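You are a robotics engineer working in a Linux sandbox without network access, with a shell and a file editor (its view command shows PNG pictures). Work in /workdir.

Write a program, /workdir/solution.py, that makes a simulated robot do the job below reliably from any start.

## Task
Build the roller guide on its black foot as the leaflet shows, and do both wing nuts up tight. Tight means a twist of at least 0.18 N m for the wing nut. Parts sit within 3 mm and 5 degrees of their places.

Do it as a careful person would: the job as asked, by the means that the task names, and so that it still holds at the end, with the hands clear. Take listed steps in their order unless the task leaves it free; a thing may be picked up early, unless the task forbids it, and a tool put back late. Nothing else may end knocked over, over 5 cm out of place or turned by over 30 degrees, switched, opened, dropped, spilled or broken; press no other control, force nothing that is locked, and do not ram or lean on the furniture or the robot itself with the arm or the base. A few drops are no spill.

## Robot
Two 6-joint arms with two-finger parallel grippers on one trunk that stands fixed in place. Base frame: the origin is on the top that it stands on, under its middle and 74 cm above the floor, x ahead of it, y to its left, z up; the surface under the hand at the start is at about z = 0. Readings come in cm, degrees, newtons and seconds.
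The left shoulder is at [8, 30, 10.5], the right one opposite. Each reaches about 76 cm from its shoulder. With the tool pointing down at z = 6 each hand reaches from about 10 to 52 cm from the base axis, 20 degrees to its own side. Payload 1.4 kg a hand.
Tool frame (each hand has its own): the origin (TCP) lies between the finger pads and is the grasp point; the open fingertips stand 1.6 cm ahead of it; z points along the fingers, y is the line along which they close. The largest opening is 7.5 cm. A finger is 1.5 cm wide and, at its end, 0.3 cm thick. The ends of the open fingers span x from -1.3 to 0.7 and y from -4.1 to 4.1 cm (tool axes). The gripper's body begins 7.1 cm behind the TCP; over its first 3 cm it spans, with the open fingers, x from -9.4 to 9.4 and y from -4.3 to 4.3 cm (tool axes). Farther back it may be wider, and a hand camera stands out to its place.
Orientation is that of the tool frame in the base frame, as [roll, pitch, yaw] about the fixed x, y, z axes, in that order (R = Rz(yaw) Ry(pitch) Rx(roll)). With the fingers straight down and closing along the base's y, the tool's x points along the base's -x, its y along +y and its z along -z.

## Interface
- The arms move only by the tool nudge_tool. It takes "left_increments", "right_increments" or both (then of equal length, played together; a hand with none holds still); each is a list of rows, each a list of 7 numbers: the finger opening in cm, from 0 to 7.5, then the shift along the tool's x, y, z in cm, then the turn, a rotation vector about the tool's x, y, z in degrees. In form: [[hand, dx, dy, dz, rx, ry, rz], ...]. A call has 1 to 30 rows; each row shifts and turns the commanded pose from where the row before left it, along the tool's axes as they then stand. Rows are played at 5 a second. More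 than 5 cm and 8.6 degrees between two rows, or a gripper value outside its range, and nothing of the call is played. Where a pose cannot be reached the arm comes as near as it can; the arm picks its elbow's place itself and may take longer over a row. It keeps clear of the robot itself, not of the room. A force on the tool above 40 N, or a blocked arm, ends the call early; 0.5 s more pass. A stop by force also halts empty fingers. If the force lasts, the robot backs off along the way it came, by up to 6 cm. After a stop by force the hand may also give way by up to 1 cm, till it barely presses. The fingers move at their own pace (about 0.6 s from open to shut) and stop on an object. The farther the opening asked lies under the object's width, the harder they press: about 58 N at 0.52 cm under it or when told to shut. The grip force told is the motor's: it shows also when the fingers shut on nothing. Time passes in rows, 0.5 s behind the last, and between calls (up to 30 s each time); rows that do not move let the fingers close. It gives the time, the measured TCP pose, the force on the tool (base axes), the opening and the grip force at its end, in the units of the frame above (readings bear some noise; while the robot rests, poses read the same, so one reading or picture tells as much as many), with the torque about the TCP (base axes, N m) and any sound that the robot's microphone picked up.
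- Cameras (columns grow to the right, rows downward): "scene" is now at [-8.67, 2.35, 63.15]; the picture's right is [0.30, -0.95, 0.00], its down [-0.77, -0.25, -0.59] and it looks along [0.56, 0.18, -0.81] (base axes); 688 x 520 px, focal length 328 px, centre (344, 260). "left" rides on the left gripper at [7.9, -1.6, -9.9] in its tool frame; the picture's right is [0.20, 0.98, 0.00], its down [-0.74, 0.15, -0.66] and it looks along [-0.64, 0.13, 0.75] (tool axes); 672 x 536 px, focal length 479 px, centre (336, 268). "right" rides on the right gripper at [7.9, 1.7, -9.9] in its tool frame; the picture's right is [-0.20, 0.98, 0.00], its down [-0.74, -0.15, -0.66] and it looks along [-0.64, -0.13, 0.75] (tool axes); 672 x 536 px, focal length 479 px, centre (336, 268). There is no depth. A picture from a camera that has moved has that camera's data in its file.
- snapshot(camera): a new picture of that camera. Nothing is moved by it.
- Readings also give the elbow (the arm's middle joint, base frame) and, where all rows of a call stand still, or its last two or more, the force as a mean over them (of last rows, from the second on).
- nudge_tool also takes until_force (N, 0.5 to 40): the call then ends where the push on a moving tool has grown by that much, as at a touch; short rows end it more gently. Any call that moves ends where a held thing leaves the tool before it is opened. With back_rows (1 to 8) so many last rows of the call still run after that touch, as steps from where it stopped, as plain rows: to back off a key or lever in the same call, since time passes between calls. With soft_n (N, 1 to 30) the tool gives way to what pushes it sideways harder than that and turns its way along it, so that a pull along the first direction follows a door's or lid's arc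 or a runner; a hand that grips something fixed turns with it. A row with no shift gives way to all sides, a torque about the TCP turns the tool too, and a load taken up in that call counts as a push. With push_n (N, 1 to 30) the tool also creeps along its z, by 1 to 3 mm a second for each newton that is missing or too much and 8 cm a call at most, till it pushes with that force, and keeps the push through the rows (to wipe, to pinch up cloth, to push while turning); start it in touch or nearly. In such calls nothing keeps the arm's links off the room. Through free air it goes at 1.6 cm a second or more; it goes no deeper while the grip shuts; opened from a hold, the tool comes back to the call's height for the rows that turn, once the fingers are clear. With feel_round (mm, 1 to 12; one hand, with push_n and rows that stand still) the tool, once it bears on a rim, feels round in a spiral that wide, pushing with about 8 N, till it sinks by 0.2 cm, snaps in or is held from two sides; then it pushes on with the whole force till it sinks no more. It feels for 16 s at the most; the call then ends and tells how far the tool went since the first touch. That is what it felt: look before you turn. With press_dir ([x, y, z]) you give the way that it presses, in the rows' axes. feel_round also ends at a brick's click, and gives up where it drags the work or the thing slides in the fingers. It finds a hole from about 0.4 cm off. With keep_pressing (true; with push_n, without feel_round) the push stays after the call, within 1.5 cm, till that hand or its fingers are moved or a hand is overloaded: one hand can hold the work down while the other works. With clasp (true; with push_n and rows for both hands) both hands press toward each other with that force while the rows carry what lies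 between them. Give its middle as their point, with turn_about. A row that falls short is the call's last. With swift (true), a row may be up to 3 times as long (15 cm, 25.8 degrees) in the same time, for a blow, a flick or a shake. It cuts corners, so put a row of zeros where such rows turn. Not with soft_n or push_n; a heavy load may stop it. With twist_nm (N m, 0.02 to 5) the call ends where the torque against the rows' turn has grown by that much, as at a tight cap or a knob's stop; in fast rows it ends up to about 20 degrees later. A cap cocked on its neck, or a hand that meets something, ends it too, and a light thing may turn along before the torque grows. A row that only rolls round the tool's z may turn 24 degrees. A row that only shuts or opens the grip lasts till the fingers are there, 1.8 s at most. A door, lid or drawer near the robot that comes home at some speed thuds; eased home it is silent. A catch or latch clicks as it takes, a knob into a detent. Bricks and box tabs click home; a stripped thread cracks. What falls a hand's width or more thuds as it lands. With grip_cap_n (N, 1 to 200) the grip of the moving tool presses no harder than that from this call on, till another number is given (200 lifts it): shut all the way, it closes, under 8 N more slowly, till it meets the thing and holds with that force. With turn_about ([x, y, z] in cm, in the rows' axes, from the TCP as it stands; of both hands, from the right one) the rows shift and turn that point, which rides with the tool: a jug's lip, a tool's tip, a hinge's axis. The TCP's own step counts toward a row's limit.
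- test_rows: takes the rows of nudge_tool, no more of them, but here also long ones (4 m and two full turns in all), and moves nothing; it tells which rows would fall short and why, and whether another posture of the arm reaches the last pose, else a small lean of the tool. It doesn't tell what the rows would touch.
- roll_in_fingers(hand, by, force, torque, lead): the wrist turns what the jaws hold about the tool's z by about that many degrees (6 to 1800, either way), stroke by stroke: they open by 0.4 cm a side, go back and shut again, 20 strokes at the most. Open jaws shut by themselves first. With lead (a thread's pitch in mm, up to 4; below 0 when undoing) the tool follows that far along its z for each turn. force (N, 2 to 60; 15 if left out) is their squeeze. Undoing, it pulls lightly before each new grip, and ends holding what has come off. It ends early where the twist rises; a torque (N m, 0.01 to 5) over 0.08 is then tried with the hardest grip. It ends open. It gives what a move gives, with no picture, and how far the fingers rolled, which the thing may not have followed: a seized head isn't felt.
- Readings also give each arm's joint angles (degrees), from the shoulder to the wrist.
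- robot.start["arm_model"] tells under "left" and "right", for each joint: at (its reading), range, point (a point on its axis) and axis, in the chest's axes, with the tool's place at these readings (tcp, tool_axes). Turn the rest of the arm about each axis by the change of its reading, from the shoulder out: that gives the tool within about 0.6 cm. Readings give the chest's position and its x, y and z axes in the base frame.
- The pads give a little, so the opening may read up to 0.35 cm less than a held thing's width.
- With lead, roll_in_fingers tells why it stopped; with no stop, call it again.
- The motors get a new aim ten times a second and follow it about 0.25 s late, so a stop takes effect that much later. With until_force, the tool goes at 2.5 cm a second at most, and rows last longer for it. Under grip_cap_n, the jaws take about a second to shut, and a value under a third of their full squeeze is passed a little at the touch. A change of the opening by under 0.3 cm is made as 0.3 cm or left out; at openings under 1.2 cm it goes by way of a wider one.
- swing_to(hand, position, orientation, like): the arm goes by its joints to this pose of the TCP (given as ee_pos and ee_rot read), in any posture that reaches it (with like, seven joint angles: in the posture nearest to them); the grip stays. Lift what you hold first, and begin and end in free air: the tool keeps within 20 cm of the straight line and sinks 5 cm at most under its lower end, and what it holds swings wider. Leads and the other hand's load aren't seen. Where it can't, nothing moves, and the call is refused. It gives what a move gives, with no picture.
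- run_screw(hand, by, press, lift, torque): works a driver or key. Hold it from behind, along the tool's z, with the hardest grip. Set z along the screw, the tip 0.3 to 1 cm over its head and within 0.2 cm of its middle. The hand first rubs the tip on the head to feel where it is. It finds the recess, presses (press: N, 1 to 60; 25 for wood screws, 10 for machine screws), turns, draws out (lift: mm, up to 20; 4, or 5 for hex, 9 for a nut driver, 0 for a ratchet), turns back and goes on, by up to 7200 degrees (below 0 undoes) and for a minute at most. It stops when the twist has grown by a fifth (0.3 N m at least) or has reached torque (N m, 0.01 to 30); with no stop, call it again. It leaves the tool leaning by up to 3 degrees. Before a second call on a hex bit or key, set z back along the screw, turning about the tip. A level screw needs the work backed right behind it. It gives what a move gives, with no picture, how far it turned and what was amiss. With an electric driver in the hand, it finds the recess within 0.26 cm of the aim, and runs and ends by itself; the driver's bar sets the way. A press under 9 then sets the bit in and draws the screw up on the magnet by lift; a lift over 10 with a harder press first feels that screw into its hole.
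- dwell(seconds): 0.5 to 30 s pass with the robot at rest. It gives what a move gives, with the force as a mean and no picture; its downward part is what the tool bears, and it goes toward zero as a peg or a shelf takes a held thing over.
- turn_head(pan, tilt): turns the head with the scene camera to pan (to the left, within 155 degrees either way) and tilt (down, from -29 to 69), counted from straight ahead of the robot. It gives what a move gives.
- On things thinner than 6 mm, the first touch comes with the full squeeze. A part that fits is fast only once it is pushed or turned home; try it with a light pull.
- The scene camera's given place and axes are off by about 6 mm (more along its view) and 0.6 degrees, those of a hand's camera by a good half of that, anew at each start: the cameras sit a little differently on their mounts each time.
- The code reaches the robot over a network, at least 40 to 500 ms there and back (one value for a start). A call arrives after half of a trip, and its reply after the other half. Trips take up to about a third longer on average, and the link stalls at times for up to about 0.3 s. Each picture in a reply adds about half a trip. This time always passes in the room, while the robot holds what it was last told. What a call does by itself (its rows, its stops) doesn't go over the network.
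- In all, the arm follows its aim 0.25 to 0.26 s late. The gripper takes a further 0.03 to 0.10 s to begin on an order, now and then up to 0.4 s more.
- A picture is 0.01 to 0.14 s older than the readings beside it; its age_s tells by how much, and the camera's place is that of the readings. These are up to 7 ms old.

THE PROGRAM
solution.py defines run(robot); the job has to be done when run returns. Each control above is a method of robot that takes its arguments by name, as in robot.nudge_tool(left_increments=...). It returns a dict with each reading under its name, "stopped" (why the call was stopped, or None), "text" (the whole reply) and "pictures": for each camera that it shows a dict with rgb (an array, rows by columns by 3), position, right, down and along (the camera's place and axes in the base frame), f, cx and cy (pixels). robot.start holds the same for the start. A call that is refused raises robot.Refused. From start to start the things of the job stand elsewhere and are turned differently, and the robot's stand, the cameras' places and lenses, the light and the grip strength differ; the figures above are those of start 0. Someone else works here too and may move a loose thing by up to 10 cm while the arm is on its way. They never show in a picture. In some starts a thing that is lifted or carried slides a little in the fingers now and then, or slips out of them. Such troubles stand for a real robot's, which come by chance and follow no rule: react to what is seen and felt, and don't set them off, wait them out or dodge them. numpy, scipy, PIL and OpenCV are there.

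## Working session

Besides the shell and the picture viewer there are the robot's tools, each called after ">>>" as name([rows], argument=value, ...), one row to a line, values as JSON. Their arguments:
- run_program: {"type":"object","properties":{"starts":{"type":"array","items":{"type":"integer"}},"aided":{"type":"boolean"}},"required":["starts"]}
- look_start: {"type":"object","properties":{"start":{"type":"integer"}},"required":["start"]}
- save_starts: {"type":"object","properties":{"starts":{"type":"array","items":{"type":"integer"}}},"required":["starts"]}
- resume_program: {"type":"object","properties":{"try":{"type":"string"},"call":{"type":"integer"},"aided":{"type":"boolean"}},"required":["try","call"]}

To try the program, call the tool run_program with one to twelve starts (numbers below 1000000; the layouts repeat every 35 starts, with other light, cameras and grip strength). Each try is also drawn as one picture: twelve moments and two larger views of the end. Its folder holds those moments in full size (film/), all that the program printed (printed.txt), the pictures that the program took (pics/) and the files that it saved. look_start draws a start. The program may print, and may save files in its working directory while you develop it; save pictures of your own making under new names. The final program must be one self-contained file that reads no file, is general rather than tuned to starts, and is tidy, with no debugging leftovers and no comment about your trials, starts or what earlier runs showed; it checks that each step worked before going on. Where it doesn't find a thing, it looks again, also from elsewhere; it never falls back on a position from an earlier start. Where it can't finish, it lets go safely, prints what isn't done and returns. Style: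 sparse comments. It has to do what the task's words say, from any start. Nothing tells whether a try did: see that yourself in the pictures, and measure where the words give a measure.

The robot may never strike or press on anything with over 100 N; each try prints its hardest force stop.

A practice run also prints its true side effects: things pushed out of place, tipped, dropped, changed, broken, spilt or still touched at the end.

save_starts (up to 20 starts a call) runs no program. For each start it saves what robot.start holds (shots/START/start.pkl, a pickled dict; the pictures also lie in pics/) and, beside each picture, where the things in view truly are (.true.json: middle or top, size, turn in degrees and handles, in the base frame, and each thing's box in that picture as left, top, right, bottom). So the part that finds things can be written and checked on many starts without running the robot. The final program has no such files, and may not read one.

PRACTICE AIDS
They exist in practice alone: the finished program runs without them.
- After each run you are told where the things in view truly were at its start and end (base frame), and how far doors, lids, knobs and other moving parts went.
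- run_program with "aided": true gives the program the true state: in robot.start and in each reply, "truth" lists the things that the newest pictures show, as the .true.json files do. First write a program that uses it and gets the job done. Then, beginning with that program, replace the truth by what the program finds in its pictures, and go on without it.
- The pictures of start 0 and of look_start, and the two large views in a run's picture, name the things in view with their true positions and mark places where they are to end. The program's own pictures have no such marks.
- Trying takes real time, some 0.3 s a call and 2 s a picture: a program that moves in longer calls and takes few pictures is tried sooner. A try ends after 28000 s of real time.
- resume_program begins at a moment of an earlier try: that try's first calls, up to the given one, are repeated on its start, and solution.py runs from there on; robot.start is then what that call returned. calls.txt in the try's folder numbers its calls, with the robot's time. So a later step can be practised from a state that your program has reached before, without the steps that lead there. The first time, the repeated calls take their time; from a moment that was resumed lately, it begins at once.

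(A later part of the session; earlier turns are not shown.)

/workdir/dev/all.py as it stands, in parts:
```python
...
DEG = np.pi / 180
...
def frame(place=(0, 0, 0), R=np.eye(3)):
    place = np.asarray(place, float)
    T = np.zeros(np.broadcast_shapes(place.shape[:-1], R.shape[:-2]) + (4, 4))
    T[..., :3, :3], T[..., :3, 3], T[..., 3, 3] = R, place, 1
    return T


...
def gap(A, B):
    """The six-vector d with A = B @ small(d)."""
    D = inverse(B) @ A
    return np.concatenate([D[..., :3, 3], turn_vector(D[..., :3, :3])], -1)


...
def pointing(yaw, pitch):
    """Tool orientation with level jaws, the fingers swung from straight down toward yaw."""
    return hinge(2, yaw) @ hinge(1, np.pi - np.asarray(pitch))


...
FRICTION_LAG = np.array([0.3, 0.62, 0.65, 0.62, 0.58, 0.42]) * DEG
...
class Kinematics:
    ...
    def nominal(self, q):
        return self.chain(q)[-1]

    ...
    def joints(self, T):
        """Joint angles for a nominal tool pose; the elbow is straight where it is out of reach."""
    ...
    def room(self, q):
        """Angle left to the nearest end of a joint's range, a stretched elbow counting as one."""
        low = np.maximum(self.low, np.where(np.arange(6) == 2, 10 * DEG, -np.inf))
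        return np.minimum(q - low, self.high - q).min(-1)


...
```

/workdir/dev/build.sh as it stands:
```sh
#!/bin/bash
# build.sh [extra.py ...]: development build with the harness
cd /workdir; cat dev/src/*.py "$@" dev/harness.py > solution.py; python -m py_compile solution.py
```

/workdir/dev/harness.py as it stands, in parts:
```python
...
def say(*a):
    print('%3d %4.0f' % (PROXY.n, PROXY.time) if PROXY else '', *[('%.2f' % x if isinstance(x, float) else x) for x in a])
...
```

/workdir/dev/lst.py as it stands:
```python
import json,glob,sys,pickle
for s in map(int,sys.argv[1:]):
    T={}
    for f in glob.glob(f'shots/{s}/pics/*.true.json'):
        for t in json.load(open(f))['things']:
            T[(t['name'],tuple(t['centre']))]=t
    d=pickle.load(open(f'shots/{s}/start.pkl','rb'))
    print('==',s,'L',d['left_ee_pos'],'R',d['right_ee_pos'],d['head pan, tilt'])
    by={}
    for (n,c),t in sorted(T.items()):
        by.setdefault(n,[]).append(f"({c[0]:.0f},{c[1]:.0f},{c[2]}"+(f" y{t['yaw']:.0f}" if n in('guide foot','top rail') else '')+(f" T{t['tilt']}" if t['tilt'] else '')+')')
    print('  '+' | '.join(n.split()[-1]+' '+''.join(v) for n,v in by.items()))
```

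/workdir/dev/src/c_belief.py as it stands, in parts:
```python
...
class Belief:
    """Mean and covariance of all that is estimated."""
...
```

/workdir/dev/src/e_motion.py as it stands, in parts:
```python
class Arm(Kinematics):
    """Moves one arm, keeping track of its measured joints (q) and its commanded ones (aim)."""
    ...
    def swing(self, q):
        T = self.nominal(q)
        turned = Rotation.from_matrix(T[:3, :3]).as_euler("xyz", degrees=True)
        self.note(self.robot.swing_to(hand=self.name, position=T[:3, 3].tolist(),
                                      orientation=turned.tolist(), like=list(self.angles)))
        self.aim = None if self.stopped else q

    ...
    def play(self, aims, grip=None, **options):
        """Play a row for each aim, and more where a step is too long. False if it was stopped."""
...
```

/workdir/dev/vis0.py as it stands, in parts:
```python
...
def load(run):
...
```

```bash
cd /workdir; cut -c1-210 runs/008_start29/printed.txt | head -125
```

```text
  0    0 /workdir/runs/008_start29 True 2
  0    0 jaws 0.54 1.93 [ 0.113 -0.299  0.286 -0.005  0.005 -0.002]
  0    0 jaws 0.55 1.40 [ 0.111  0.11   0.415 -0.003  0.002 -0.003]
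  3    4 look foot 0.90/1798/1.4 [-0.4  0.1  0.  -0.  -0.   0.7]
  5    7 look foot 0.91/1235/2.7 [-0.1 -0.2 -0.  -0.   0.   0.7]
  7   10 look foot 0.85/1935/3.6 [ 0.   0.1 -0.   0.  -0.  -1.2]
  9   14 look foot 0.88/1917/1.5 [-0.  0. -0.  0.  0.  0.]
 11   16 look foot 0.85/2005/2.0 [ 0.  0.  0.  0. -0. -0.]
 13   22 look foot 0.87/1651/3.5 [-0.  -0.1  0.   0.   0.  -0.3]
 15   26 look foot 0.87/1533/1.2 [ 0. -0. -0.  0.  0.  0.]
 17   29 look stand 0.85/619/1.7 [-0.7  0.4 -0.   0.  -0.  -0.9] axle 0.81/153/0.3 [-0.2  0.6 -0.  -0.   0.1  0. ]
 18   32 at grasp [-0.5 -1.5  1.1] [-0.1 -0.1  0. ]
 19   32 look axle 0.27/214/0.4 [0. 0. 0. 0. 0. 0.]
 19   32 at grasp [-0.5 -1.5  1.1] [-0.1 -0.1  0. ]
 20   33 shut 0.65 [ 0.05 -0.33  1.36] [-1.7 -0.9 -0.8] [-0.   0.1 -0.1]
 21   34 lifted 0.65 [-0.2  0.7 -1.7]
 22   34 look axle 0.98/162/0.7 [ 0.6 -0.1 -0.1 -0.7 -0.3  0. ]
 22   34 in hand [-0.3  1.6  0.7 -0.6 -0.2 -0.1]
 24   38 look foot 0.86/1173/2.6 [ 0.1  0.  -0.  -0.  -0.  -0.1] axle 0.95/163/0.7 [-0.1  0.  -0.2 -0.3 -0.   0. ]
 24   38 hover [ 1.5 -1.  76.3 -0.2  0.5]
 26   41 look foot 0.82/1817/3.5 [-0.3  0.   0.  -0.   0.  -0. ] axle 0.86/169/0.5 [ 0.  -0.  -0.  -0.  -0.1  0. ]
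 26   41 near [ 1.1 -1.2 18.4  0.1 -0.1]
 27   43 in [-0.2 -0.2  3.9  0.1 -0. ] [ 0.5 -0.7  1.2] 0.65
 28   43 look foot 0.81/1894/2.2 [ 0.1  0.1  0.  -0.   0.  -0. ] axle 0.73/84/0.1 [-0.   0.  -0.1 -0.  -0.   0. ]
 28   43 in [-0.1 -0.1  3.7  0.1 -0.1]
 31   46 look foot 0.87/1510/1.4 [ 0.5  0.3  0.  -0.   0.  -0.1] axle 0.80/191/0.4 [-0.1 -0.1  0.3 -0.1  0.2  0. ]
 31   46 [('guide foot', [30.4, 6.2, 3.4], 0), ('steel axle', [33.7, 7.6, 3.1], 0)]
 33   50 look stand 0.75/829/2.2 [ 0.2 -0.2 -0.   0.   0.   0.1] axle 0.88/150/0.6 [-0.1 -0.2 -0.  -0.1  0.4  0. ]
 34   52 at grasp [-1.2 -2.2  1.5] [-0.  -0.2  0.1]
 35   52 look axle 0.31/213/0.3 [0. 0. 0. 0. 0. 0.]
 35   52 at grasp [-1.2 -2.2  1.5] [-0.  -0.2  0.1]
 36   53 shut 0.65 [-2.39 -0.15  0.6 ] [-1.5 -2.  -2.2] [-0.1  0.4  0.1]
 37   55 lifted 0.65 [-1.1  0.3 -2.2]
 38   55 look axle 0.96/163/1.7 [ 1.8  0.1 -0.1 -0.1  0.1 -0. ]
 38   55 in hand [-0.2  1.8  2.1  0.2  0.4  0.1]
 40   58 look foot 0.88/1610/1.6 [-0.1  0.  -0.   0.   0.  -0. ] axle 0.89/163/0.3 [-0.   0.  -0.1 -0.1 -0.  -0. ]
 40   58 hover [ 3.5 -0.2 75.7 -0.4  0.4]
 42   61 look foot 0.82/2222/3.5 [-0.1 -0.1  0.  -0.   0.  -0. ] axle 0.78/163/0.3 [ 0.  0.  0.  0. -0. -0.]
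 42   61 near [ 2.3  0.1 18.4 -0.3  0.1]
 43   64 in [ 1.4 -0.3  3.9 -0.2  0.4] [ 0.9 -0.2  3.9] 0.65
 44   64 look foot 0.76/2410/9.1 [ 0.2  0.  -0.  -0.  -0.   0. ] axle 0.82/79/0.2 [ 0. -0.  0.  0. -0.  0.]
 44   64 in [ 0.5 -0.7  3.6 -0.1  0.5]
 47   66 look foot 0.88/2038/1.7 [ 0.3 -0.3 -0.   0.   0.  -0.1] axle 0.79/188/0.3 [0.1 0.  0.2 0.1 0.1 0. ]
 47   66 [('guide foot', [30.4, 6.2, 3.4], 0), ('steel axle', [30.3, 6.2, 3.1], 0)]
 49   70 look stand 0.69/1033/2.7 [ 0.2 -0.  -0.   0.   0.   0.2] axle 0.89/151/0.6 [-0.3 -0.3 -0.   0.   0.4 -0. ]
 50   72 at grasp [-0.7 -1.2  1.3] [ 0.1 -0.   0.3]
 51   72 look axle 0.93/215/3.2 [ 0.1  0.  -0.  -0.1 -0.  -0. ]
 51   72 at grasp [-0.8 -0.7  1.5] [ 0.1 -0.   0.2]
 52   73 shut 0.65 [1.31 0.38 2.15] [-1.3 -0.6  0.8] [0.1 0.1 0.2]
 53   75 lifted 0.65 [-0.1 -0.3 -2.1]
 54   75 look axle 0.97/174/0.8 [ 0.8  0.  -0.1 -0.  -0.1 -0. ]
 54   75 in hand [ 0.1  1.4 -0.9 -0.   0.3  0.2]
 56   78 look foot 0.90/1691/1.4 [-0.1  0.2  0.  -0.  -0.   0. ] axle 0.90/175/0.5 [ 0.   0.  -0.1 -0.1 -0.1 -0. ]
 56   78 hover [ 3.2 -2.6 73.2 -0.4  0.8]
 58   81 look foot 0.82/2106/4.4 [-0.1  0.   0.   0.   0.   0. ] axle 0.67/177/0.3 [-0.  -0.   0.   0.1  0.   0. ]
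 58   81 near [ 2.4 -0.4 18.2 -0.1  0. ]
 59   84 in [ 2.2 -0.1 15.4 -0.   0.1] [ 1.1 -0.9 11.9] 0.65
 60  100 felt time: 100.3
left_ee_pos: [26.57, 5.41, 6.6]
left_ee_rot: [-178.8, 10.7, 140.6]
left_contact_force: [0.6, -0.5, 9.5]
left_mean force: [-0.17, 0.59, 10.48]
left_wrist_torque: [-0.01, -0.01, 0.01]
left_width: 0.65
left_grasp_force: 56.5
left_joint angles: [49.1, 11.3, 0.0, 104.7, 53.2, 90.6, 9.5]
left_ [ 1.5  1.6 15.2  1.2 -2. ] [-0.17  0.59 10.48]
 61  100 look foot 0.83/2156/2.0 [-0.  0.  0. -0.  0.  0.] axle 0.62/177/0.4 [-0.  -0.1  0.1 -0.   0.   0. ]
 61  100 in [ 1.3  1.9 15.7  1.2 -2.1]
 65  104 look foot 0.89/1768/1.5 [ 0.2  0.1 -0.   0.  -0.  -0. ] axle 0.74/178/0.3 [-0.1 -0.1  0.6  0.   0.1  0. ]
 65  104 [('guide foot', [30.4, 6.2, 3.4], 0), ('steel axle', [27.1, 4.8, 3.1], 0)]
 67  107 look washer 0.77/281/0.3 [-0.5  0.1 -0.   0.   0.  -0. ]
 68  110 at grasp [-1.2  0.9 -1.7] [-0.1  0.4 -0.2]
 69  110 look washer 0.80/324/3.4 [ 0.4 -0.  -0.   0.   0.  -0. ]
 69  110 at grasp [-1.   1.4 -1.4] [ 0.   0.3 -0.2]
 70  111 shut 2.24 [1.09 0.25 2.68] [-1.1  0.7 -2.2] [-0.   0.5 -0.1]
 71  112 lifted 2.24 [-2.5 -0.7 -3.1]
 72  112 look washer 0.86/265/1.2 [-0.5 -0.   0.2  0.5  1.9  0. ]
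 72  112 in hand [ 0.   1.2  2.5  0.9  2.  -0.1]
 74  116 look foot 0.89/851/1.2 [-0.1 -0.2 -0.   0.  -0.   0. ] washer 0.82/264/1.0 [-0.1  0.2 -0.2 -0.2  0.2 -0. ] axle 0.92/179/0.5 [-0.1  0.1 -0.   0.2  0.1  0. ]
 74  116 hover [-0.1 -1.4 84.6  0.1  0.2]
 76  118 look foot 0.88/1008/2.3 [ 0.2 -0.1 -0.   0.  -0.   0.1] washer 0.85/264/0.5 [ 0.  -0.   0.  -0.2  0.1 -0. ]
 76  118 near [-0.  -1.  60.5 -0.2  0.3]
 77  121 in [ 0.4 -1.7 42.5  0.   0.2] [-0.5  0.1  0.5] 2.24
 78  121 look foot 0.86/1152/1.1 [ 0. -0. -0.  0. -0.  0.] washer 0.81/190/0.6 [ 0.  -0.1  0.1 -0.   0.1  0. ]
 78  121 in [ 0.5 -1.7 42.7 -0.   0.2]
 81  123 look foot 0.90/903/1.7 [-0.3 -0.6 -0.   0.   0.   0.1] washer 0.81/166/1.7 [-0.4  0.3  0.7  0.1 -1.3  0. ]
 81  123 [('guide foot', [30.4, 6.2, 3.4], 0), ('steel axle', [33.7, 7.6, 3.1], 0), ('thrust washer', [33.7, 7.6, 1.8], 0)]
 83  126 look washer 0.74/284/0.4 [-0.8 -0.5 -0.   0.   0.  -0. ]
 84  129 at grasp [-1.2  0.8 -1.8] [-0.   0.4  0.1]
 85  129 look washer 0.80/324/2.8 [ 0.4 -0.2 -0.   0.   0.  -0. ]
 85  129 at grasp [-0.8  1.3 -1.7] [0.  0.4 0.1]
 86  130 shut 2.24 [ 0.65 -0.24  1.68] [-1.2  1.3 -2.3] [0.  0.4 0.1]
 87  132 lifted 2.24 [-0.7  0.2 -3. ]
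 88  132 look washer 0.87/254/1.6 [-0.7  0.4  0.1  1.2  2.5 -0. ]
 88  132 in hand [0.4 1.8 2.4 1.7 2.4 0.1]
 90  135 look foot 0.93/886/1.0 [ 0.   0.1 -0.   0.  -0.   0. ] washer 0.89/254/1.0 [-0.  -0.1  0.  -0.3  0.3 -0. ] axle 0.91/180/0.5 [-0.1  0.2 -0.1  0.1  0.1 -0. ]
 90  135 hover [ 0.2 -1.  83.5 -0.1  0.4]
 92  137 look foot 0.89/1133/1.6 [-0.1  0.  -0.   0.  -0.   0. ] washer 0.84/254/0.7 [-0.  -0.1  0.1  0.1  0.   0. ]
 92  137 near [ 0.3 -2.1 60.4  0.   0.2]
 93  140 in [ 0.2 -1.3 44.8 -0.1  0.3] [-0.5  0.   0.1] 2.24
 94  140 look foot 0.85/1255/2.3 [ 0. -0. -0.  0. -0.  0.] washer 0.88/171/0.4 [-0.  -0.1  0.1 -0.1  0.1 -0. ]
 94  140 in [ 0.3 -1.5 45.1 -0.2  0.4]
 97  142 look foot 0.95/865/1.2 [-0.1 -0.1  0.  -0.   0.  -0. ] washer 0.83/162/1.6 [-0.4  0.3  0.4  0.2 -1.2  0. ]
 97  142 [('guide foot', [30.4, 6.2, 3.4], 0), ('steel axle', [30.4, 6.2, 3.1], 0), ('thrust washer', [30.4, 6.2, 1.8], 0)]
 99  146 look washer 0.76/282/0.5 [-1.3  0.5 -0.   0.  -0.  -0. ]
100  148 at grasp [-0.7  0.9 -0.6] [ 0.   0.3 -0.1]
101  148 look washer 0.79/325/3.9 [ 0.5 -0.3 -0.   0.   0.  -0. ]
101  148 at grasp [-0.2  1.4 -0.5] [ 0.1  0.3 -0.2]
102  149 shut 2.20 [0.45 0.16 2.54] [-0.3  1.1 -1.4] [ 0.1  0.5 -0.2]
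103  151 lifted 2.20 [ 0.4  0.6 -2. ]
104  151 look washer 0.88/260/1.5 [-0.5  0.5 -0.   1.7  2.1  0. ]
104  151 in hand [ 0.6  0.9  1.4  2.2  2.1 -0.1]
106  154 look foot 0.91/1104/0.8 [-0.1  0.1 -0.   0.   0.   0. ] washer 0.77/261/1.8 [-0.1 -0.3  0.3  0.1  0.3 -0. ] axle 0.88/152/0.6 [-0.   0.  -0.6 -0.4 -0.2 -0. ]
106  154 hover [ 0.8 -0.3 83.9  0.2  0.4]
108  156 look foot 0.86/1181/2.7 [-0.1 -0.1  0.  -0.   0.   0. ] washer 0.77/261/1.4 [-0.1 -0.2  0.2  0.   0.  -0. ]
108  156 near [ 0.6 -0.8 61.1 -0.1  0.4]
109  159 in [ 0.6 -0.6 43.8 -0.   0.3] [-0.1  0.3  1.5] 2.20
110  159 look foot 0.86/1421/1.4 [ 0.  0. -0. -0. -0.  0.] washer 0.80/153/0.7 [-0.  -0.1  0.1  0.  -0.  -0. ]
110  159 in [ 0.6 -0.8 43.7 -0.   0.3]
113  162 look foot 0.90/1058/0.8 [-0.2 -0.2 -0.   0.  -0.  -0. ] washer 0.81/173/1.2 [-0.1  0.5  0.6 -0.5  0.2  0. ]
113  162 [('guide foot', [30.4, 6.2, 3.4], 0), ('steel axle', [27.1, 4.8, 3.1], 0), ('thrust washer', [27.1, 4.7, 1.8], 0)]
115  165 look bush 0.87/209/0.6 [-0.5  0.3 -0.  -0.  -0.   0. ]
116  167 at grasp [-1.5  1.2 -0.5] [ 0.1  0.1 -0. ]
117  167 look bush 0.86/354/4.9 [-0.1  0.7 -0.   0.  -0.  -0. ]
```

```bash
cd /workdir; python dev/lst.py 15 4 8 19 23 7 24 | cut -c1-330; grep -n -A3 '^14[78]\|^15[4-9]' runs/008_start29/calls.txt | cut -c1-200 | head -20; python - <<'E'
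import pickle
L=pickle.load(open('runs/008_start29/log.pkl','rb'))
for d in L[147:149]: print(d['n'],d['text'].split('\n')[0][:300],d['left_ee_pos'],d['left_ee_rot'],d['left_joint angles']); print([l for l in d['text'].split('\n') if ':' not in l[:25]])
E
cat > dev/x2.py <<'E'
def run(robot):
    B=Belief();a=Arm(robot,'left',B);rng=np.random.default_rng(0)
    for P in(frame((30,10,9))@pointing(-40*DEG,10*DEG),):
        q0=a.joints(P);a.swing(a.q-8*DEG*np.eye(6)[1]);a.swing(q0-8*DEG*np.eye(6)[1])
        d=np.array([1,1.5,1.2,-1.5,1,1])*DEG;lead=FRICTION_LAG*np.sign(d)
        def approach(q,fr):
            a.play([q-d-lead]*2+[q-f*d+lead for f in fr]);return (a.q-q)/DEG
        for k in range(6):say('same',approach(q0,[.6,.3,.1,0]))
        for k in range(6):say('step',approach(q0+.12*DEG*(k+1),[.6,.3,.1,0]))
        for k in range(6):say('fast',approach(q0+.12*DEG*k,[0]))
        for k in range(6):say('slow',approach(q0+.12*DEG*k,np.linspace(.6,0,12)))
        for k in range(8):
            q=q0+rng.uniform(-.5,.5,6)*DEG
            a.play([q+FRICTION_LAG*np.sign(d)*A*(-1)**i for i,A in enumerate(np.linspace(3,0.6,12))]+[q]);say('dither',(a.q-q)/DEG)
        for k in range(8):
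            q=q0+rng.uniform(-.5,.5,6)*DEG
            a.play([q+FRICTION_LAG*np.sign(d)*A*(-1)**i for i,A in enumerate(np.linspace(2.2,0.8,10)) for _ in(0,1)]+[q]);say('dither2',(a.q-q)/DEG)
        for A in(1,1.5,2,2.5,3):
          for k in range(3):
            a.play([a.q]);q=a.q.copy();sg=np.sign(d)*(-1)**k
            a.play([q+FRICTION_LAG*sg*A,q]);say('pulse',A,(a.q-q)/DEG*sg)
E
dev/build.sh dev/x2.py
```

```text
== 15 L [22.48, 50.82, 11.49] R [39.9, -29.59, 12.11] [16.4, 54.1]
  bush (18,34,1.4)(46,37,1.4)(48,58,1.4) | foot (35,28,3.4 y-163) | roller (20,14,1.3)(26,-5,1.3)(37,-27,1.3) | spacer (39,-3,2.4)(43,16,1.6) | axle (44,43,3.1)(45,48,3.1)(45,52,3.1) | washer (26,42,1.9)(26,48,1.9)(27,52,1.9) | rail (24,6,0.6 y-7)
== 4 L [25.83, 47.68, 11.3] R [39.88, -29.42, 12.15] [9.9, 53.7]
  bush (33,44,2.2)(34,14,1.4)(40,17,1.4) | foot (30,25,3.4 y-171) | roller (26,13,1.3)(29,-2,1.3)(51,-25,1.3) | spacer (35,4,1.6)(36,8,1.6) | axle (43,44,3.1)(45,40,3.1)(47,36,3.1) | washer (24,45,1.9)(24,40,1.9)(25,35,1.9) | rail (46,11,0.6 y-90)
== 8 L [20.13, 52.2, 11.42] R [39.74, -29.43, 12.1] [11.2, 63.1]
  bush (29,60,1.4)(33,62,1.4)(43,36,1.4) | foot (40,23,3.4 y167) | roller (18,12,1.3)(28,-12,1.3)(28,4,1.3) | spacer (20,-11,1.6)(22,29,1.6) | axle (42,52,3.1)(44,47,3.1)(45,43,3.1) | washer (22,41,1.9)(24,45,1.9)(26,50,1.9) | rail (40,11,0.6 y11)
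== 19 L [39.67, 29.5, 11.49] R [39.86, -29.49, 12.06] [7.3, 55.2]
  stand (46,37,1.1) | bush (31,9,1.4)(45,16,1.4) | board (32,40,1.0) | foot (28,19,3.4 y-169) | roller (16,10,1.3)(19,-9,1.3)(31,-1,1.3) | spacer (49,-3,1.6)(50,20,1.6) | axle (43,33,3.1) | washer (29,40,1.9)(29,34,1.9) | rail (33,-25,0.6 y-128) | nut (30,-6,0.9)(39,2,0.9)
== 23 L [39.77, 29.45, 11.56] R [39.82, -29.56, 12.07] [12.7, 54.0]
  stand (45,38,1.1) | bush (29,30,1.4)(45,26,1.4) | foot (32,19,3.4 y3) | roller (22,6,1.3)(33,-22,1.3)(40,-28,1.3) | spacer (19,21,1.6)(31,5,1.6) | axle (45,34,3.1)(45,38,3.1)(46,43,3.1) | washer (30,39,1.9) | rail (43,-2,0.6 y91) | nut (26,-10,0.9)(54,-11,0.9)
== 7 L [39.8, 29.48, 11.56] R [39.88, -29.41, 12.05] [19.3, 54.1]
  stand (45,34,1.1) | bush (30,2,1.4)(35,6,1.4) | foot (32,20,3.4 y92) | roller (17,-13,1.3)(21,17,1.3)(22,-20,1.3) | spacer (29,-20,1.6)(43,2,1.6) | axle (44,38,3.1)(45,34,3.1)(46,29,3.1) | washer (21,34,1.9) | rail (52,-17,0.6 y128) | nut (10,1,0.9)(19,4,0.9)
== 24 L [39.85, 29.48, 11.63] R [39.76, -29.5, 12.16] [35.0, 62.9]
  bush (40,41,1.4)(43,26,1.4)(50,27,1.4) | foot (34,20,3.4 y100) | roller (16,11,1.3)(18,-4,1.3)(27,6,1.3) | spacer (32,-15,1.6)(37,-9,1.6) | axle (46,35,3.1)(47,40,3.1)(48,44,3.1) | washer (14,45,1.9)(16,50,1.9)(18,54,1.9) | rail (46,-5,0.6 y93)
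147:147 204.5 s snapshot
148:148 205.6 s nudge_tool
149-149 205.7 s snapshot
150-150 206.8 s nudge_tool
151-151 208.7 s nudge_tool
--
154:154 210.1 s snapshot
155:155 211.2 s nudge_tool
156:156 215.4 s nudge_tool
157:157 215.6 s snapshot
158:158 222.2 s nudge_tool
159:159 228.4 s nudge_tool
160-160 241.1 s nudge_tool
161-161 241.2 s snapshot
162-162 242.3 s swing_toTraceback (most recent call last):
  File "<stdin>", line 3, in <module>
KeyError: 'left_ee_pos'
```

>>> run_program(starts=[29,15], aided=true)

```text
start 29: the program ran to its end; ended at 144 s after 72 calls; force stops 0; side effects: none; picture: runs/009_start29/film.png
truly, at the start (base frame, cm): guide foot middle [30.4, 6.2, 3.4], turned -157.0 degrees; steel axle middle [45.0, 36.5, 3.1], turned -91.0 degrees; thrust washer middle [27.8, 30.4, 1.9], turned -96.0 degrees; bronze bush middle [40.1, 21.7, 1.4], turned -178.0 degrees; guide roller middle [29.2, -31.5, 1.3], turned 132.0 degrees; steel axle middle [44.9, 32.0, 3.1], turned -91.0 degrees; thrust washer middle [27.3, 25.4, 1.9], turned -96.0 degrees; bronze bush middle [43.1, 7.8, 1.4], turned 13.0 degrees; guide roller middle [40.5, -32.8, 1.3], turned 24.0 degrees; steel axle middle [44.8, 27.5, 3.1], turned -91.0 degrees; thrust washer middle [26.7, 20.4, 1.9], turned -96.0 degrees; bronze bush middle [9.0, 14.9, 1.4], turned 22.0 degrees; top rail middle [46.7, -8.0, 0.6], turned -108.0 degrees; spacer middle [25.0, -4.2, 1.6], turned 11.0 degrees; spacer middle [39.0, -13.0, 1.6], turned 139.0 degrees; wing nut middle [12.8, -6.6, 0.9], turned -131.0 degrees
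truly, at the end (base frame, cm): guide foot middle [30.4, 6.2, 3.4], turned -157.0 degrees; steel axle middle [45.0, 36.5, 3.1], turned -91.0 degrees; thrust washer middle [27.8, 30.4, 1.9], turned -96.0 degrees; bronze bush middle [40.1, 21.7, 1.4], turned -178.0 degrees; guide roller middle [29.2, -31.5, 1.3], turned 132.0 degrees; steel axle middle [44.9, 32.0, 3.1], turned -91.0 degrees; thrust washer middle [27.3, 25.4, 1.9], turned -96.0 degrees; guide roller middle [40.5, -32.8, 1.3], turned 24.0 degrees; steel axle middle [44.8, 27.5, 3.1], turned -91.0 degrees; thrust washer middle [26.7, 20.4, 1.9], turned -96.0 degrees; bronze bush middle [9.0, 14.9, 1.4], turned 22.0 degrees; top rail middle [46.7, -8.0, 0.6], turned -108.0 degrees; spacer middle [25.0, -4.2, 1.6], turned 11.0 degrees; spacer middle [39.0, -13.0, 1.6], turned 139.0 degrees; wing nut middle [12.8, -6.6, 0.9], turned -131.0 degrees; bush board middle [30.2, 25.1, 1.0], turned -96.0 degrees
fast [ 0.021  0.152 -0.508  0.097  0.087 -0.079]
 17   28 fast [-0.031  0.084 -0.317  0.016  0.276 -0.133]
 18   29 fast [-0.419 -0.033 -0.179  0.133  0.127 -0.418]
 19   30 fast [-0.305 -0.403  0.339 -0.373  0.044 -0.307]
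 20   31 fast [-0.252  0.104 -0.239  0.241  0.129 -0.354]
 21   35 slow [-0.108  0.587  0.07  -0.057 -0.02  -0.106]
 22   38 slow [0.139 0.504 0.075 0.062 0.102 0.038]
 23   42 slow [ 0.199  0.105  0.218 -0.039  0.294 -0.004]
 24   45 slow [ 0.197  0.32   0.057 -0.048  0.319  0.192]
 25   48 slow [-0.024  0.096  0.25  -0.179  0.081 -0.028]
 26   52 slow [ 0.331  0.222  0.244 -0.251  0.223  0.323]
 27   55 dither [ 0.157  0.277 -0.026 -0.274  0.087  0.072]
 28   58 dither [-0.083  0.264  0.07  -0.445  0.221  0.126]
 29   62 dither [ 0.274 -0.267  0.424 -0.389  0.302  0.284]
 30   65 dither [ 0.148  0.279  0.417 -0.368  0.195  0.194]
 31   68 dither [ 0.232  0.18   0.013 -0.248  0.299  0.391]
 32   71 dither [ 0.299  0.08   0.149 -0.173  0.208  0.374]
 33   74 dither [ 0.326  0.274  0.291 -0.146  0.311  0.092]
 34   78 dither [ 0.277  0.125  0.336 -0.481  0.236  0.243]
 35   82 dither2 [ 0.212  0.23   0.206 -0.097  0.156  0.044]
 36   87 dither2 [ 0.336  0.2    0.156 -0.353  0.33   0.223]
 37   92 dither2 [ 0.042 -0.145 -0.006  0.082  0.231 -0.029]
 38   97 dither2 [ 0.434  0.23   0.28  -0.417  0.298  0.296]
 39  102 dither2 [ 0.394  0.219  0.22  -0.214  0.281  0.131]
 40  106 dither2 [ 0.169 -0.163  0.601 -0.449  0.358  0.224]
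 41  111 dither2 [ 0.244  0.274  0.353 -0.405  0.337  0.126]
 42  116 dither2 [ 0.327  0.333  0.165 -0.33   0.442  0.287]
 44  118 pulse 1 [ 0.097  0.009  0.404  0.41   0.2   -0.002]
 46  120 pulse 1 [ 0.004  0.028 -0.055 -0.127 -0.001  0.005]
 48  122 pulse 1 [ 0.02  -0.054  0.249  0.193  0.103  0.02 ]
 50  124 pulse 1.50 [ 0.144  0.044  0.411  0.551  0.392 -0.055]
 52  125 pulse 1.50 [-0.19   0.022  0.18  -0.098 -0.185  0.109]
 54  127 pulse 1.50 [0.118 0.11  0.408 0.511 0.503 0.018]
 56  129 pulse 2 [0.307 0.149 0.834 0.555 0.662 0.403]
 58  131 pulse 2 [ 0.005  0.14   0.085  0.01  -0.053  0.302]
 60  133 pulse 2 [0.244 0.425 0.649 0.564 0.5   0.046]
 62  135 pulse 2.50 [0.082 0.563 0.727 0.758 0.634 0.282]
 64  136 pulse 2.50 [-0.059  0.072  0.218  0.186  0.004  0.041]
 66  138 pulse 2.50 [0.305 0.596 0.554 0.601 0.647 0.405]
 68  140 pulse 3 [0.296 0.908 0.828 0.796 0.701 0.2  ]
 70  142 pulse 3 [ 0.132 -0.07   0.624  0.226  0.122  0.233]
 72  144 pulse 3 [0.369 0.822 0.677 0.54  0.62  0.374]
 72  144 cpu 0.28

start 15: the program ran to its end; ended at 147 s after 72 calls; force stops 0; side effects: none; picture: runs/009_start15/film.png
truly, at the start (base frame, cm): guide foot middle [35.4, 27.8, 3.4], turned -163.0 degrees; steel axle middle [45.3, 52.2, 3.1], turned -98.0 degrees; thrust washer middle [26.9, 52.5, 1.9], turned -96.0 degrees; bronze bush middle [45.8, 37.2, 1.4], turned -87.0 degrees; guide roller middle [36.8, -27.1, 1.3], turned -21.0 degrees; steel axle middle [44.6, 47.8, 3.1], turned -98.0 degrees; thrust washer middle [26.4, 47.5, 1.9], turned -96.0 degrees; bronze bush middle [17.9, 33.9, 1.4], turned -20.0 degrees; guide roller middle [20.4, 14.5, 1.3], turned 121.0 degrees; steel axle middle [44.0, 43.3, 3.1], turned -98.0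 degrees; thrust washer middle [25.9, 42.5, 1.9], turned -96.0 degrees; bronze bush middle [47.8, 57.8, 1.4], turned 158.0 degrees; guide roller middle [26.2, -5.0, 1.3], turned 125.0 degrees; top rail middle [23.8, 5.5, 0.6], turned -7.0 degrees; spacer middle [42.8, 16.1, 1.6], turned 60.0 degrees; spacer middle [39.2, -2.9, 2.4], turned -140.0 degrees
truly, at the end (base frame, cm): guide foot middle [35.4, 27.8, 3.4], turned -163.0 degrees; steel axle middle [45.3, 52.2, 3.1], turned -98.0 degrees; thrust washer middle [26.9, 52.5, 1.9], turned -96.0 degrees; bronze bush middle [45.8, 37.2, 1.4], turned -87.0 degrees; guide roller middle [36.8, -27.1, 1.3], turned -21.0 degrees; steel axle middle [44.6, 47.8, 3.1], turned -98.0 degrees; thrust washer middle [26.4, 47.5, 1.9], turned -96.0 degrees; bronze bush middle [17.9, 33.9, 1.4], turned -20.0 degrees; guide roller middle [20.4, 14.5, 1.3], turned 121.0 degrees; steel axle middle [44.0, 43.3, 3.1], turned -98.0 degrees; thrust washer middle [25.9, 42.5, 1.9], turned -96.0 degrees; bronze bush middle [47.8, 57.8, 1.4], turned 158.0 degrees; guide roller middle [26.2, -5.0, 1.3], turned 125.0 degrees; top rail middle [23.8, 5.5, 0.6], turned -7.0 degrees; spacer middle [39.2, -2.9, 2.4], turned -140.0 degrees; wing nut middle [12.3, -2.1, 0.9], turned 36.0 degrees
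 -0.11 ]
 16   27 fast [-0.01   0.087 -0.387 -0.159  0.182 -0.11 ]
 17   29 fast [ 0.004 -0.039 -0.292 -0.188  0.084 -0.098]
 18   30 fast [-0.283  0.009  0.246 -0.633 -0.033 -0.185]
 19   31 fast [-0.255  0.068 -0.396  0.091  0.052 -0.257]
 20   32 fast [-0.22  -0.107 -0.004 -0.182  0.153 -0.223]
 21   36 slow [-0.033  0.44   0.31  -0.349  0.193 -0.033]
 22   39 slow [ 0.102  0.2    0.125 -0.284  0.116  0.099]
 23   43 slow [-0.004  0.016  0.128 -0.362  0.198 -0.007]
 24   46 slow [ 0.305  0.15   0.548 -0.67   0.409  0.1  ]
 25   50 slow [ 0.183  0.063  0.302 -0.498  0.287 -0.022]
 26   53 slow [ 0.203  0.065  0.282 -0.437  0.269 -0.101]
 27   56 dither [ 0.119  0.217  0.225 -0.062  0.374  0.035]
 28   60 dither [ 0.106 -0.01   0.285 -0.184  0.336  0.214]
 29   63 dither [ 0.296  0.151  0.324 -0.411  0.166  0.109]
 30   66 dither [ 0.123  0.193  0.314 -0.28   0.335 -0.125]
 31   69 dither [ 0.131  0.217  0.246 -0.421  0.267  0.192]
 32   73 dither [-0.088  0.216  0.012 -0.173  0.258  0.092]
 33   76 dither [ 0.094  0.342  0.134 -0.356  0.439  0.257]
 34   79 dither [ 0.003  0.192  0.188 -0.5    0.19  -0.028]
 35   84 dither2 [ 0.357  0.362  0.324 -0.344  0.212  0.384]
 36   89 dither2 [ 0.008  0.052  0.493 -0.142  0.192 -0.001]
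 37   94 dither2 [ 0.122  0.15  -0.008 -0.312  0.108 -0.146]
 38   98 dither2 [ 0.248  0.299  0.247 -0.151  0.479  0.212]
 39  103 dither2 [ 0.161  0.094  0.09  -0.159  0.262 -0.001]
 40  108 dither2 [ 0.46  -0.025  0.417 -0.303  0.373  0.315]
 41  113 dither2 [ 0.002  0.306  0.111 -0.096  0.115 -0.015]
 42  118 dither2 [ 0.195 -0.26   0.31  -0.291  0.108  0.058]
 44  120 pulse 1 [0.024 0.015 0.21  0.425 0.007 0.024]
 46  122 pulse 1 [-0. -0. -0.  0. -0. -0.]
 48  124 pulse 1 [ 0.075  0.007  0.267  0.373  0.097 -0.025]
 50  126 pulse 1.50 [0.249 0.004 0.617 0.517 0.307 0.049]
 52  128 pulse 1.50 [-0.054 -0.025 -0.016 -0.243  0.024  0.144]
 54  130 pulse 1.50 [ 0.156  0.056  0.073  0.129  0.192 -0.043]
 56  131 pulse 2 [0.2   0.034 0.819 0.745 0.517 0.099]
 58  133 pulse 2 [-0.067  0.063  0.064 -0.277  0.019  0.132]
 60  135 pulse 2 [0.221 0.236 0.632 0.553 0.636 0.219]
 62  137 pulse 2.50 [0.255 0.196 0.751 0.523 0.455 0.351]
 64  139 pulse 2.50 [-0.077  0.157  0.139 -0.006 -0.002  0.024]
 66  141 pulse 2.50 [0.299 0.416 0.733 0.517 0.636 0.298]
 68  143 pulse 3 [0.409 0.404 0.954 0.524 0.609 0.213]
 70  145 pulse 3 [ 0.095  0.506  0.303 -0.126  0.237  0.395]
 72  147 pulse 3 [0.281 0.488 0.852 0.709 0.612 0.184]
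 72  147 cpu 0.28
```

```bash
cd /workdir; head -13 runs/009_start29/printed.txt; head -13 runs/009_start15/printed.txt; python - <<'E'
import pickle
L=pickle.load(open('runs/008_start29/log.pkl','rb'))
for d in [L[146],L[148]]: print(d['n'],d['text'][:1500])
print([k for k in L[146]])
E
```

```text
  3    4 same [ 0.132  0.153 -0.041  0.088  0.005  0.032]
  4    6 same [ 0.03   0.112  0.376 -0.088  0.02   0.129]
  5    8 same [-0.078  0.145  0.175 -0.12  -0.131 -0.175]
  6    9 same [ 0.139 -0.138  0.345 -0.207  0.072 -0.159]
  7   11 same [-0.009 -0.043  0.166  0.076 -0.102 -0.008]
  8   13 same [-0.115  0.     0.597 -0.397  0.014  0.084]
  9   15 step [ 0.04   0.068  0.146 -0.073  0.072 -0.159]
 10   17 step [-0.194  0.159 -0.033  0.054 -0.367 -0.392]
 11   18 step [-0.065  0.06   0.128 -0.067 -0.149 -0.266]
 12   20 step [-0.026  0.465  0.028 -0.029 -0.036 -0.128]
 13   22 step [-0.13   0.078  0.203 -0.177 -0.068 -0.332]
 14   24 step [-0.     0.259 -0.179  0.269 -0.047 -0.104]
 15   25 fast [-0.149  0.064 -0.488  0.124 -0.144 -0.245]
  3    4 same [ 0.086 -0.194  0.297 -0.202  0.163 -0.211]
  4    6 same [ 0.093 -0.105  0.398 -0.293 -0.119 -0.106]
  5    8 same [-0.023  0.045  0.223 -0.168 -0.038 -0.219]
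  6   10 same [-0.09  -0.002  0.324 -0.222 -0.016 -0.089]
  7   12 same [ 0.041 -0.079  0.275 -0.297  0.155 -0.255]
  8   14 same [-0.136  0.03   0.171 -0.3   -0.159 -0.331]
  9   16 step [-0.008  0.179 -0.125 -0.014 -0.119 -0.108]
 10   18 step [ 0.086  0.074 -0.12   0.027 -0.021 -0.116]
 11   19 step [ 0.003  0.181 -0.15   0.194  0.107  0.099]
 12   21 step [ 0.031 -0.014  0.215 -0.136  0.077 -0.072]
 13   23 step [-0.11   0.15   0.186 -0.232 -0.064 -0.312]
 14   25 step [ 0.068  0.152  0.192 -0.193  0.153 -0.136]
 15   26 fast [-0.012 -0.065 -0.154 -0.081  0.081 -0.11 ]
146 time: 204.4
left_ee_pos: [8.91, 15.59, 8.38]
left_ee_rot: [-178.7, 11.2, 106.9]
left_contact_force: [-0.6, 0.6, 1.9]
left_wrist_torque: [0.08, 0.0, 0.04]
left_width: 3.34
left_grasp_force: 0.1
left_joint angles: [76.9, -29.3, 0.0, 134.7, 63.3, 89.5, 3.6]
left_elbow: [3.5, 40.59, 33.49]
left hand out of reach, approached as far as the arm can: row 18 (row 18: the arm would meet the robot's body; short by 0.6 cm and 3.0 degrees)
right_ee_pos: [39.86, -29.46, 12.06]
right_ee_rot: [179.3, -1.2, 179.8]
right_contact_force: [0.8, 1.5, 0.6]
right_wrist_torque: [-0.02, 0.05, 0.0]
right_width: 7.49
right_grasp_force: 0.1
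right_joint angles: [0.5, 26.1, 0.0, 73.6, 81.5, 89.3, 0.7]
right_elbow: [19.61, -29.89, 34.19]
left joints allow a turn about the tool's z of: [0.0, -120.0]
chest position: [-0.0, -0.0, 10.51]
chest axes: [[1.0, 0.0, 0.0], [0.0, 1.0, 0.0], [0.0, 0.0, 1.0]]
head pan, tilt: [-0.6, 53.6]
148 time: 205.6
left_ee_pos: [8.91, 15.59, 8.37]
left_ee_rot: [-178.7, 11.2, 106.9]
left_contact_force: [0.7, 0.6, 1.7]
left_wrist_torque: [0.06, -0.04, 0.04]
left_width: 3.34
left_grasp_force: 0.2
left_joint angles: [76.9, -29.3, 0.0, 134.7, 63.3, 89.4, 3.6]
left_elbow: [3.5, 40.59, 33.49]
left hand out of reach, approached as far as the arm can: row 1 (row 1: the arm would meet the robot's body; short by 0.3 cm and 2.0 degrees)
right_ee_pos: [39.86, -29.46, 12.06]
right_ee_rot: [179.3, -1.2, 179.8]
right_contact_force: [0.1, -0.2, 0.0]
right_wrist_torque: [-0.03, 0.0, 0.0]
right_width: 7.49
right_grasp_force: 0.0
right_joint angles: [0.5, 26.1, 0.0, 73.6, 81.5, 89.3, 0.7]
right_elbow: [19.61, -29.89, 34.19]
left joints allow a turn about the tool's z of: [0.0, -120.0]
chest position: [-0.0, -0.0, 10.51]
chest axes: [[1.0, 0.0, 0.0], [0.0, 1.0, 0.0], [0.0, 0.0, 1.0]]
head pan, tilt: [-0.6, 53.6]
['stopped', 'text', 'time', 'left_ee_pos', 'left_ee_rot', 'left_contact_force', 'left_wrist_torque', 'left_width', 'left_grasp_force', 'left_joint angles', 'left_elbow', 'left hand out of reach, approached as far as the arm can', 'right_ee_pos', 'right_ee_rot', 'right_contact_force', 'right_wrist_torque', 'right_width', 'right_grasp_force', 'right_joint angles', 'right_elbow', "left joints allow a turn about the tool's z of", 'chest position', 'chest axes', 'head pan, tilt', 'truth', 'pictures', 'call', 'kw', 'n']
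```

```bash
cd /workdir; cat > dev/x3.py <<'E'
def run(robot):
    B=Belief();a=Arm(robot,'left',B);r=Arm(robot,'right',B);rng=np.random.default_rng(0)
    r.swing(np.array([0,10,95,60,0,0])*DEG);r.swing(np.array([-90,-10,110,60,0,0])*DEG)
    q0=a.joints(frame((30,20,14))@pointing(-20*DEG,20*DEG));a.swing(a.q-8*DEG*np.eye(6)[1]);a.swing(q0);out=[]
    for k in range(260):
        if k%2:
            az=rng.uniform(-110,90)*DEG;u=np.array([np.cos(az),np.sin(az),0]);p0=a.base*[1,1,0]+22*u;p1=p0-18*u;yaw=az+rng.uniform(-110,110)*DEG
        else:
            az=rng.uniform(-50,80)*DEG;u=np.array([np.cos(az),np.sin(az),0]);p0=24*u;p1=p0-21*u;yaw=np.arctan2(*((p0+p1)/2-a.base)[1::-1])+rng.uniform(-110,110)*DEG
        z=rng.uniform(2,12);pitch=rng.uniform(-10,35)*DEG
        Q=a.joints(frame(np.linspace(p0,p1,24)+z*Z)@pointing(yaw,pitch));ok=np.cumprod(a.room(Q)>DEG).astype(bool);Q=Q[ok]
        if len(Q)<4:continue
        mid=np.linspace(q0,Q[0],6)[1:-1]-np.array([0,10,0,0,0,0])*DEG
        P=a.nominal(np.vstack([q0,mid,Q]));rows=np.c_[np.full(len(P)-1,7.5 if k%4<2 else 3),gap(P[1:],P[:-1])/([1]*3+[DEG]*3)]
        try:t=robot.test_rows(left_increments=rows.tolist())['text']
        except robot.Refused as e:continue
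        out.append((Q,rows[0,0],t))
    _pickle.dump(out,open('out.pkl','wb'))
E
dev/build.sh dev/x3.py
```

```text
(no output)
```

>>> run_program(starts=[29], aided=true)

```text
start 29: the program ran to its end; ended at 31 s after 244 calls; force stops 0; side effects: none; picture: runs/010_start29/film.png
truly, at the start (base frame, cm): guide foot middle [30.4, 6.2, 3.4], turned -157.0 degrees; steel axle middle [45.0, 36.5, 3.1], turned -91.0 degrees; thrust washer middle [27.8, 30.4, 1.9], turned -96.0 degrees; bronze bush middle [40.1, 21.7, 1.4], turned -178.0 degrees; guide roller middle [29.2, -31.5, 1.3], turned 132.0 degrees; steel axle middle [44.9, 32.0, 3.1], turned -91.0 degrees; thrust washer middle [27.3, 25.4, 1.9], turned -96.0 degrees; bronze bush middle [43.1, 7.8, 1.4], turned 13.0 degrees; guide roller middle [40.5, -32.8, 1.3], turned 24.0 degrees; steel axle middle [44.8, 27.5, 3.1], turned -91.0 degrees; thrust washer middle [26.7, 20.4, 1.9], turned -96.0 degrees; bronze bush middle [9.0, 14.9, 1.4], turned 22.0 degrees; top rail middle [46.7, -8.0, 0.6], turned -108.0 degrees; spacer middle [25.0, -4.2, 1.6], turned 11.0 degrees; spacer middle [39.0, -13.0, 1.6], turned 139.0 degrees; wing nut middle [12.8, -6.6, 0.9], turned -131.0 degrees
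truly, at the end (base frame, cm): guide foot middle [30.4, 6.2, 3.4], turned -157.0 degrees; steel axle middle [45.0, 36.5, 3.1], turned -91.0 degrees; thrust washer middle [27.8, 30.4, 1.9], turned -96.0 degrees; bronze bush middle [40.1, 21.7, 1.4], turned -178.0 degrees; guide roller middle [29.2, -31.5, 1.3], turned 132.0 degrees; steel axle middle [44.9, 32.0, 3.1], turned -91.0 degrees; thrust washer middle [27.3, 25.4, 1.9], turned -96.0 degrees; bronze bush middle [43.1, 7.8, 1.4], turned 13.0 degrees; guide roller middle [40.5, -32.8, 1.3], turned 24.0 degrees; steel axle middle [44.8, 27.5, 3.1], turned -91.0 degrees; thrust washer middle [26.7, 20.4, 1.9], turned -96.0 degrees; bronze bush middle [9.0, 14.9, 1.4], turned 22.0 degrees; guide roller middle [20.9, -42.5, 1.3], turned -96.0 degrees; top rail middle [46.7, -8.0, 0.6], turned -108.0 degrees; spacer middle [25.0, -4.2, 1.6], turned 11.0 degrees; spacer middle [39.0, -13.0, 1.6], turned 139.0 degrees
244    5 cpu 0.50
```

```bash
cd /workdir; python - <<'E'
import pickle
O=pickle.load(open('runs/010_start29/out.pkl','rb'));print(len(O))
for Q,w,t in O[:6]:print(len(Q),t[:500],'\n')
E
```

```text
240
24 left hand would fall short: row 16, 17, 18, 19, 20, 21, 22, 23, 24, 25, 26, 27, 28 (row 16: the arm would meet the robot's body; short by 0.9 cm and 0.0 degrees; no clear posture reaches the last pose from here) 

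17 left hand would fall short: row 19, 20, 21 (row 19: the arm would meet the robot's body; short by 1.1 cm and 0.0 degrees; no clear posture reaches the last pose from here) 

24 every row is in reach 

20 left hand would fall short: row 19, 20, 21, 22, 23, 24 (row 19: the arm would meet the robot's body; short by 0.9 cm and 0.0 degrees; no clear posture reaches the last pose from here) 

24 left hand would fall short: row 4, 5, 6, 7, 8, 9, 10, 11, 12, 13, 14, 15, 16, 17, 18, 19, 20, 21, 22, 23, 24, 25, 26, 27, 28 (row 4: the arm would meet the robot's body; short by 3.9 cm and 11.0 degrees; no clear posture reaches the last pose from here) 

19 left hand would fall short: row 5, 18, 19, 20, 21, 22, 23 (row 5: the arm would meet the robot's body; short by 3.9 cm and 16.0 degrees; no clear posture reaches the last pose from here) 
```

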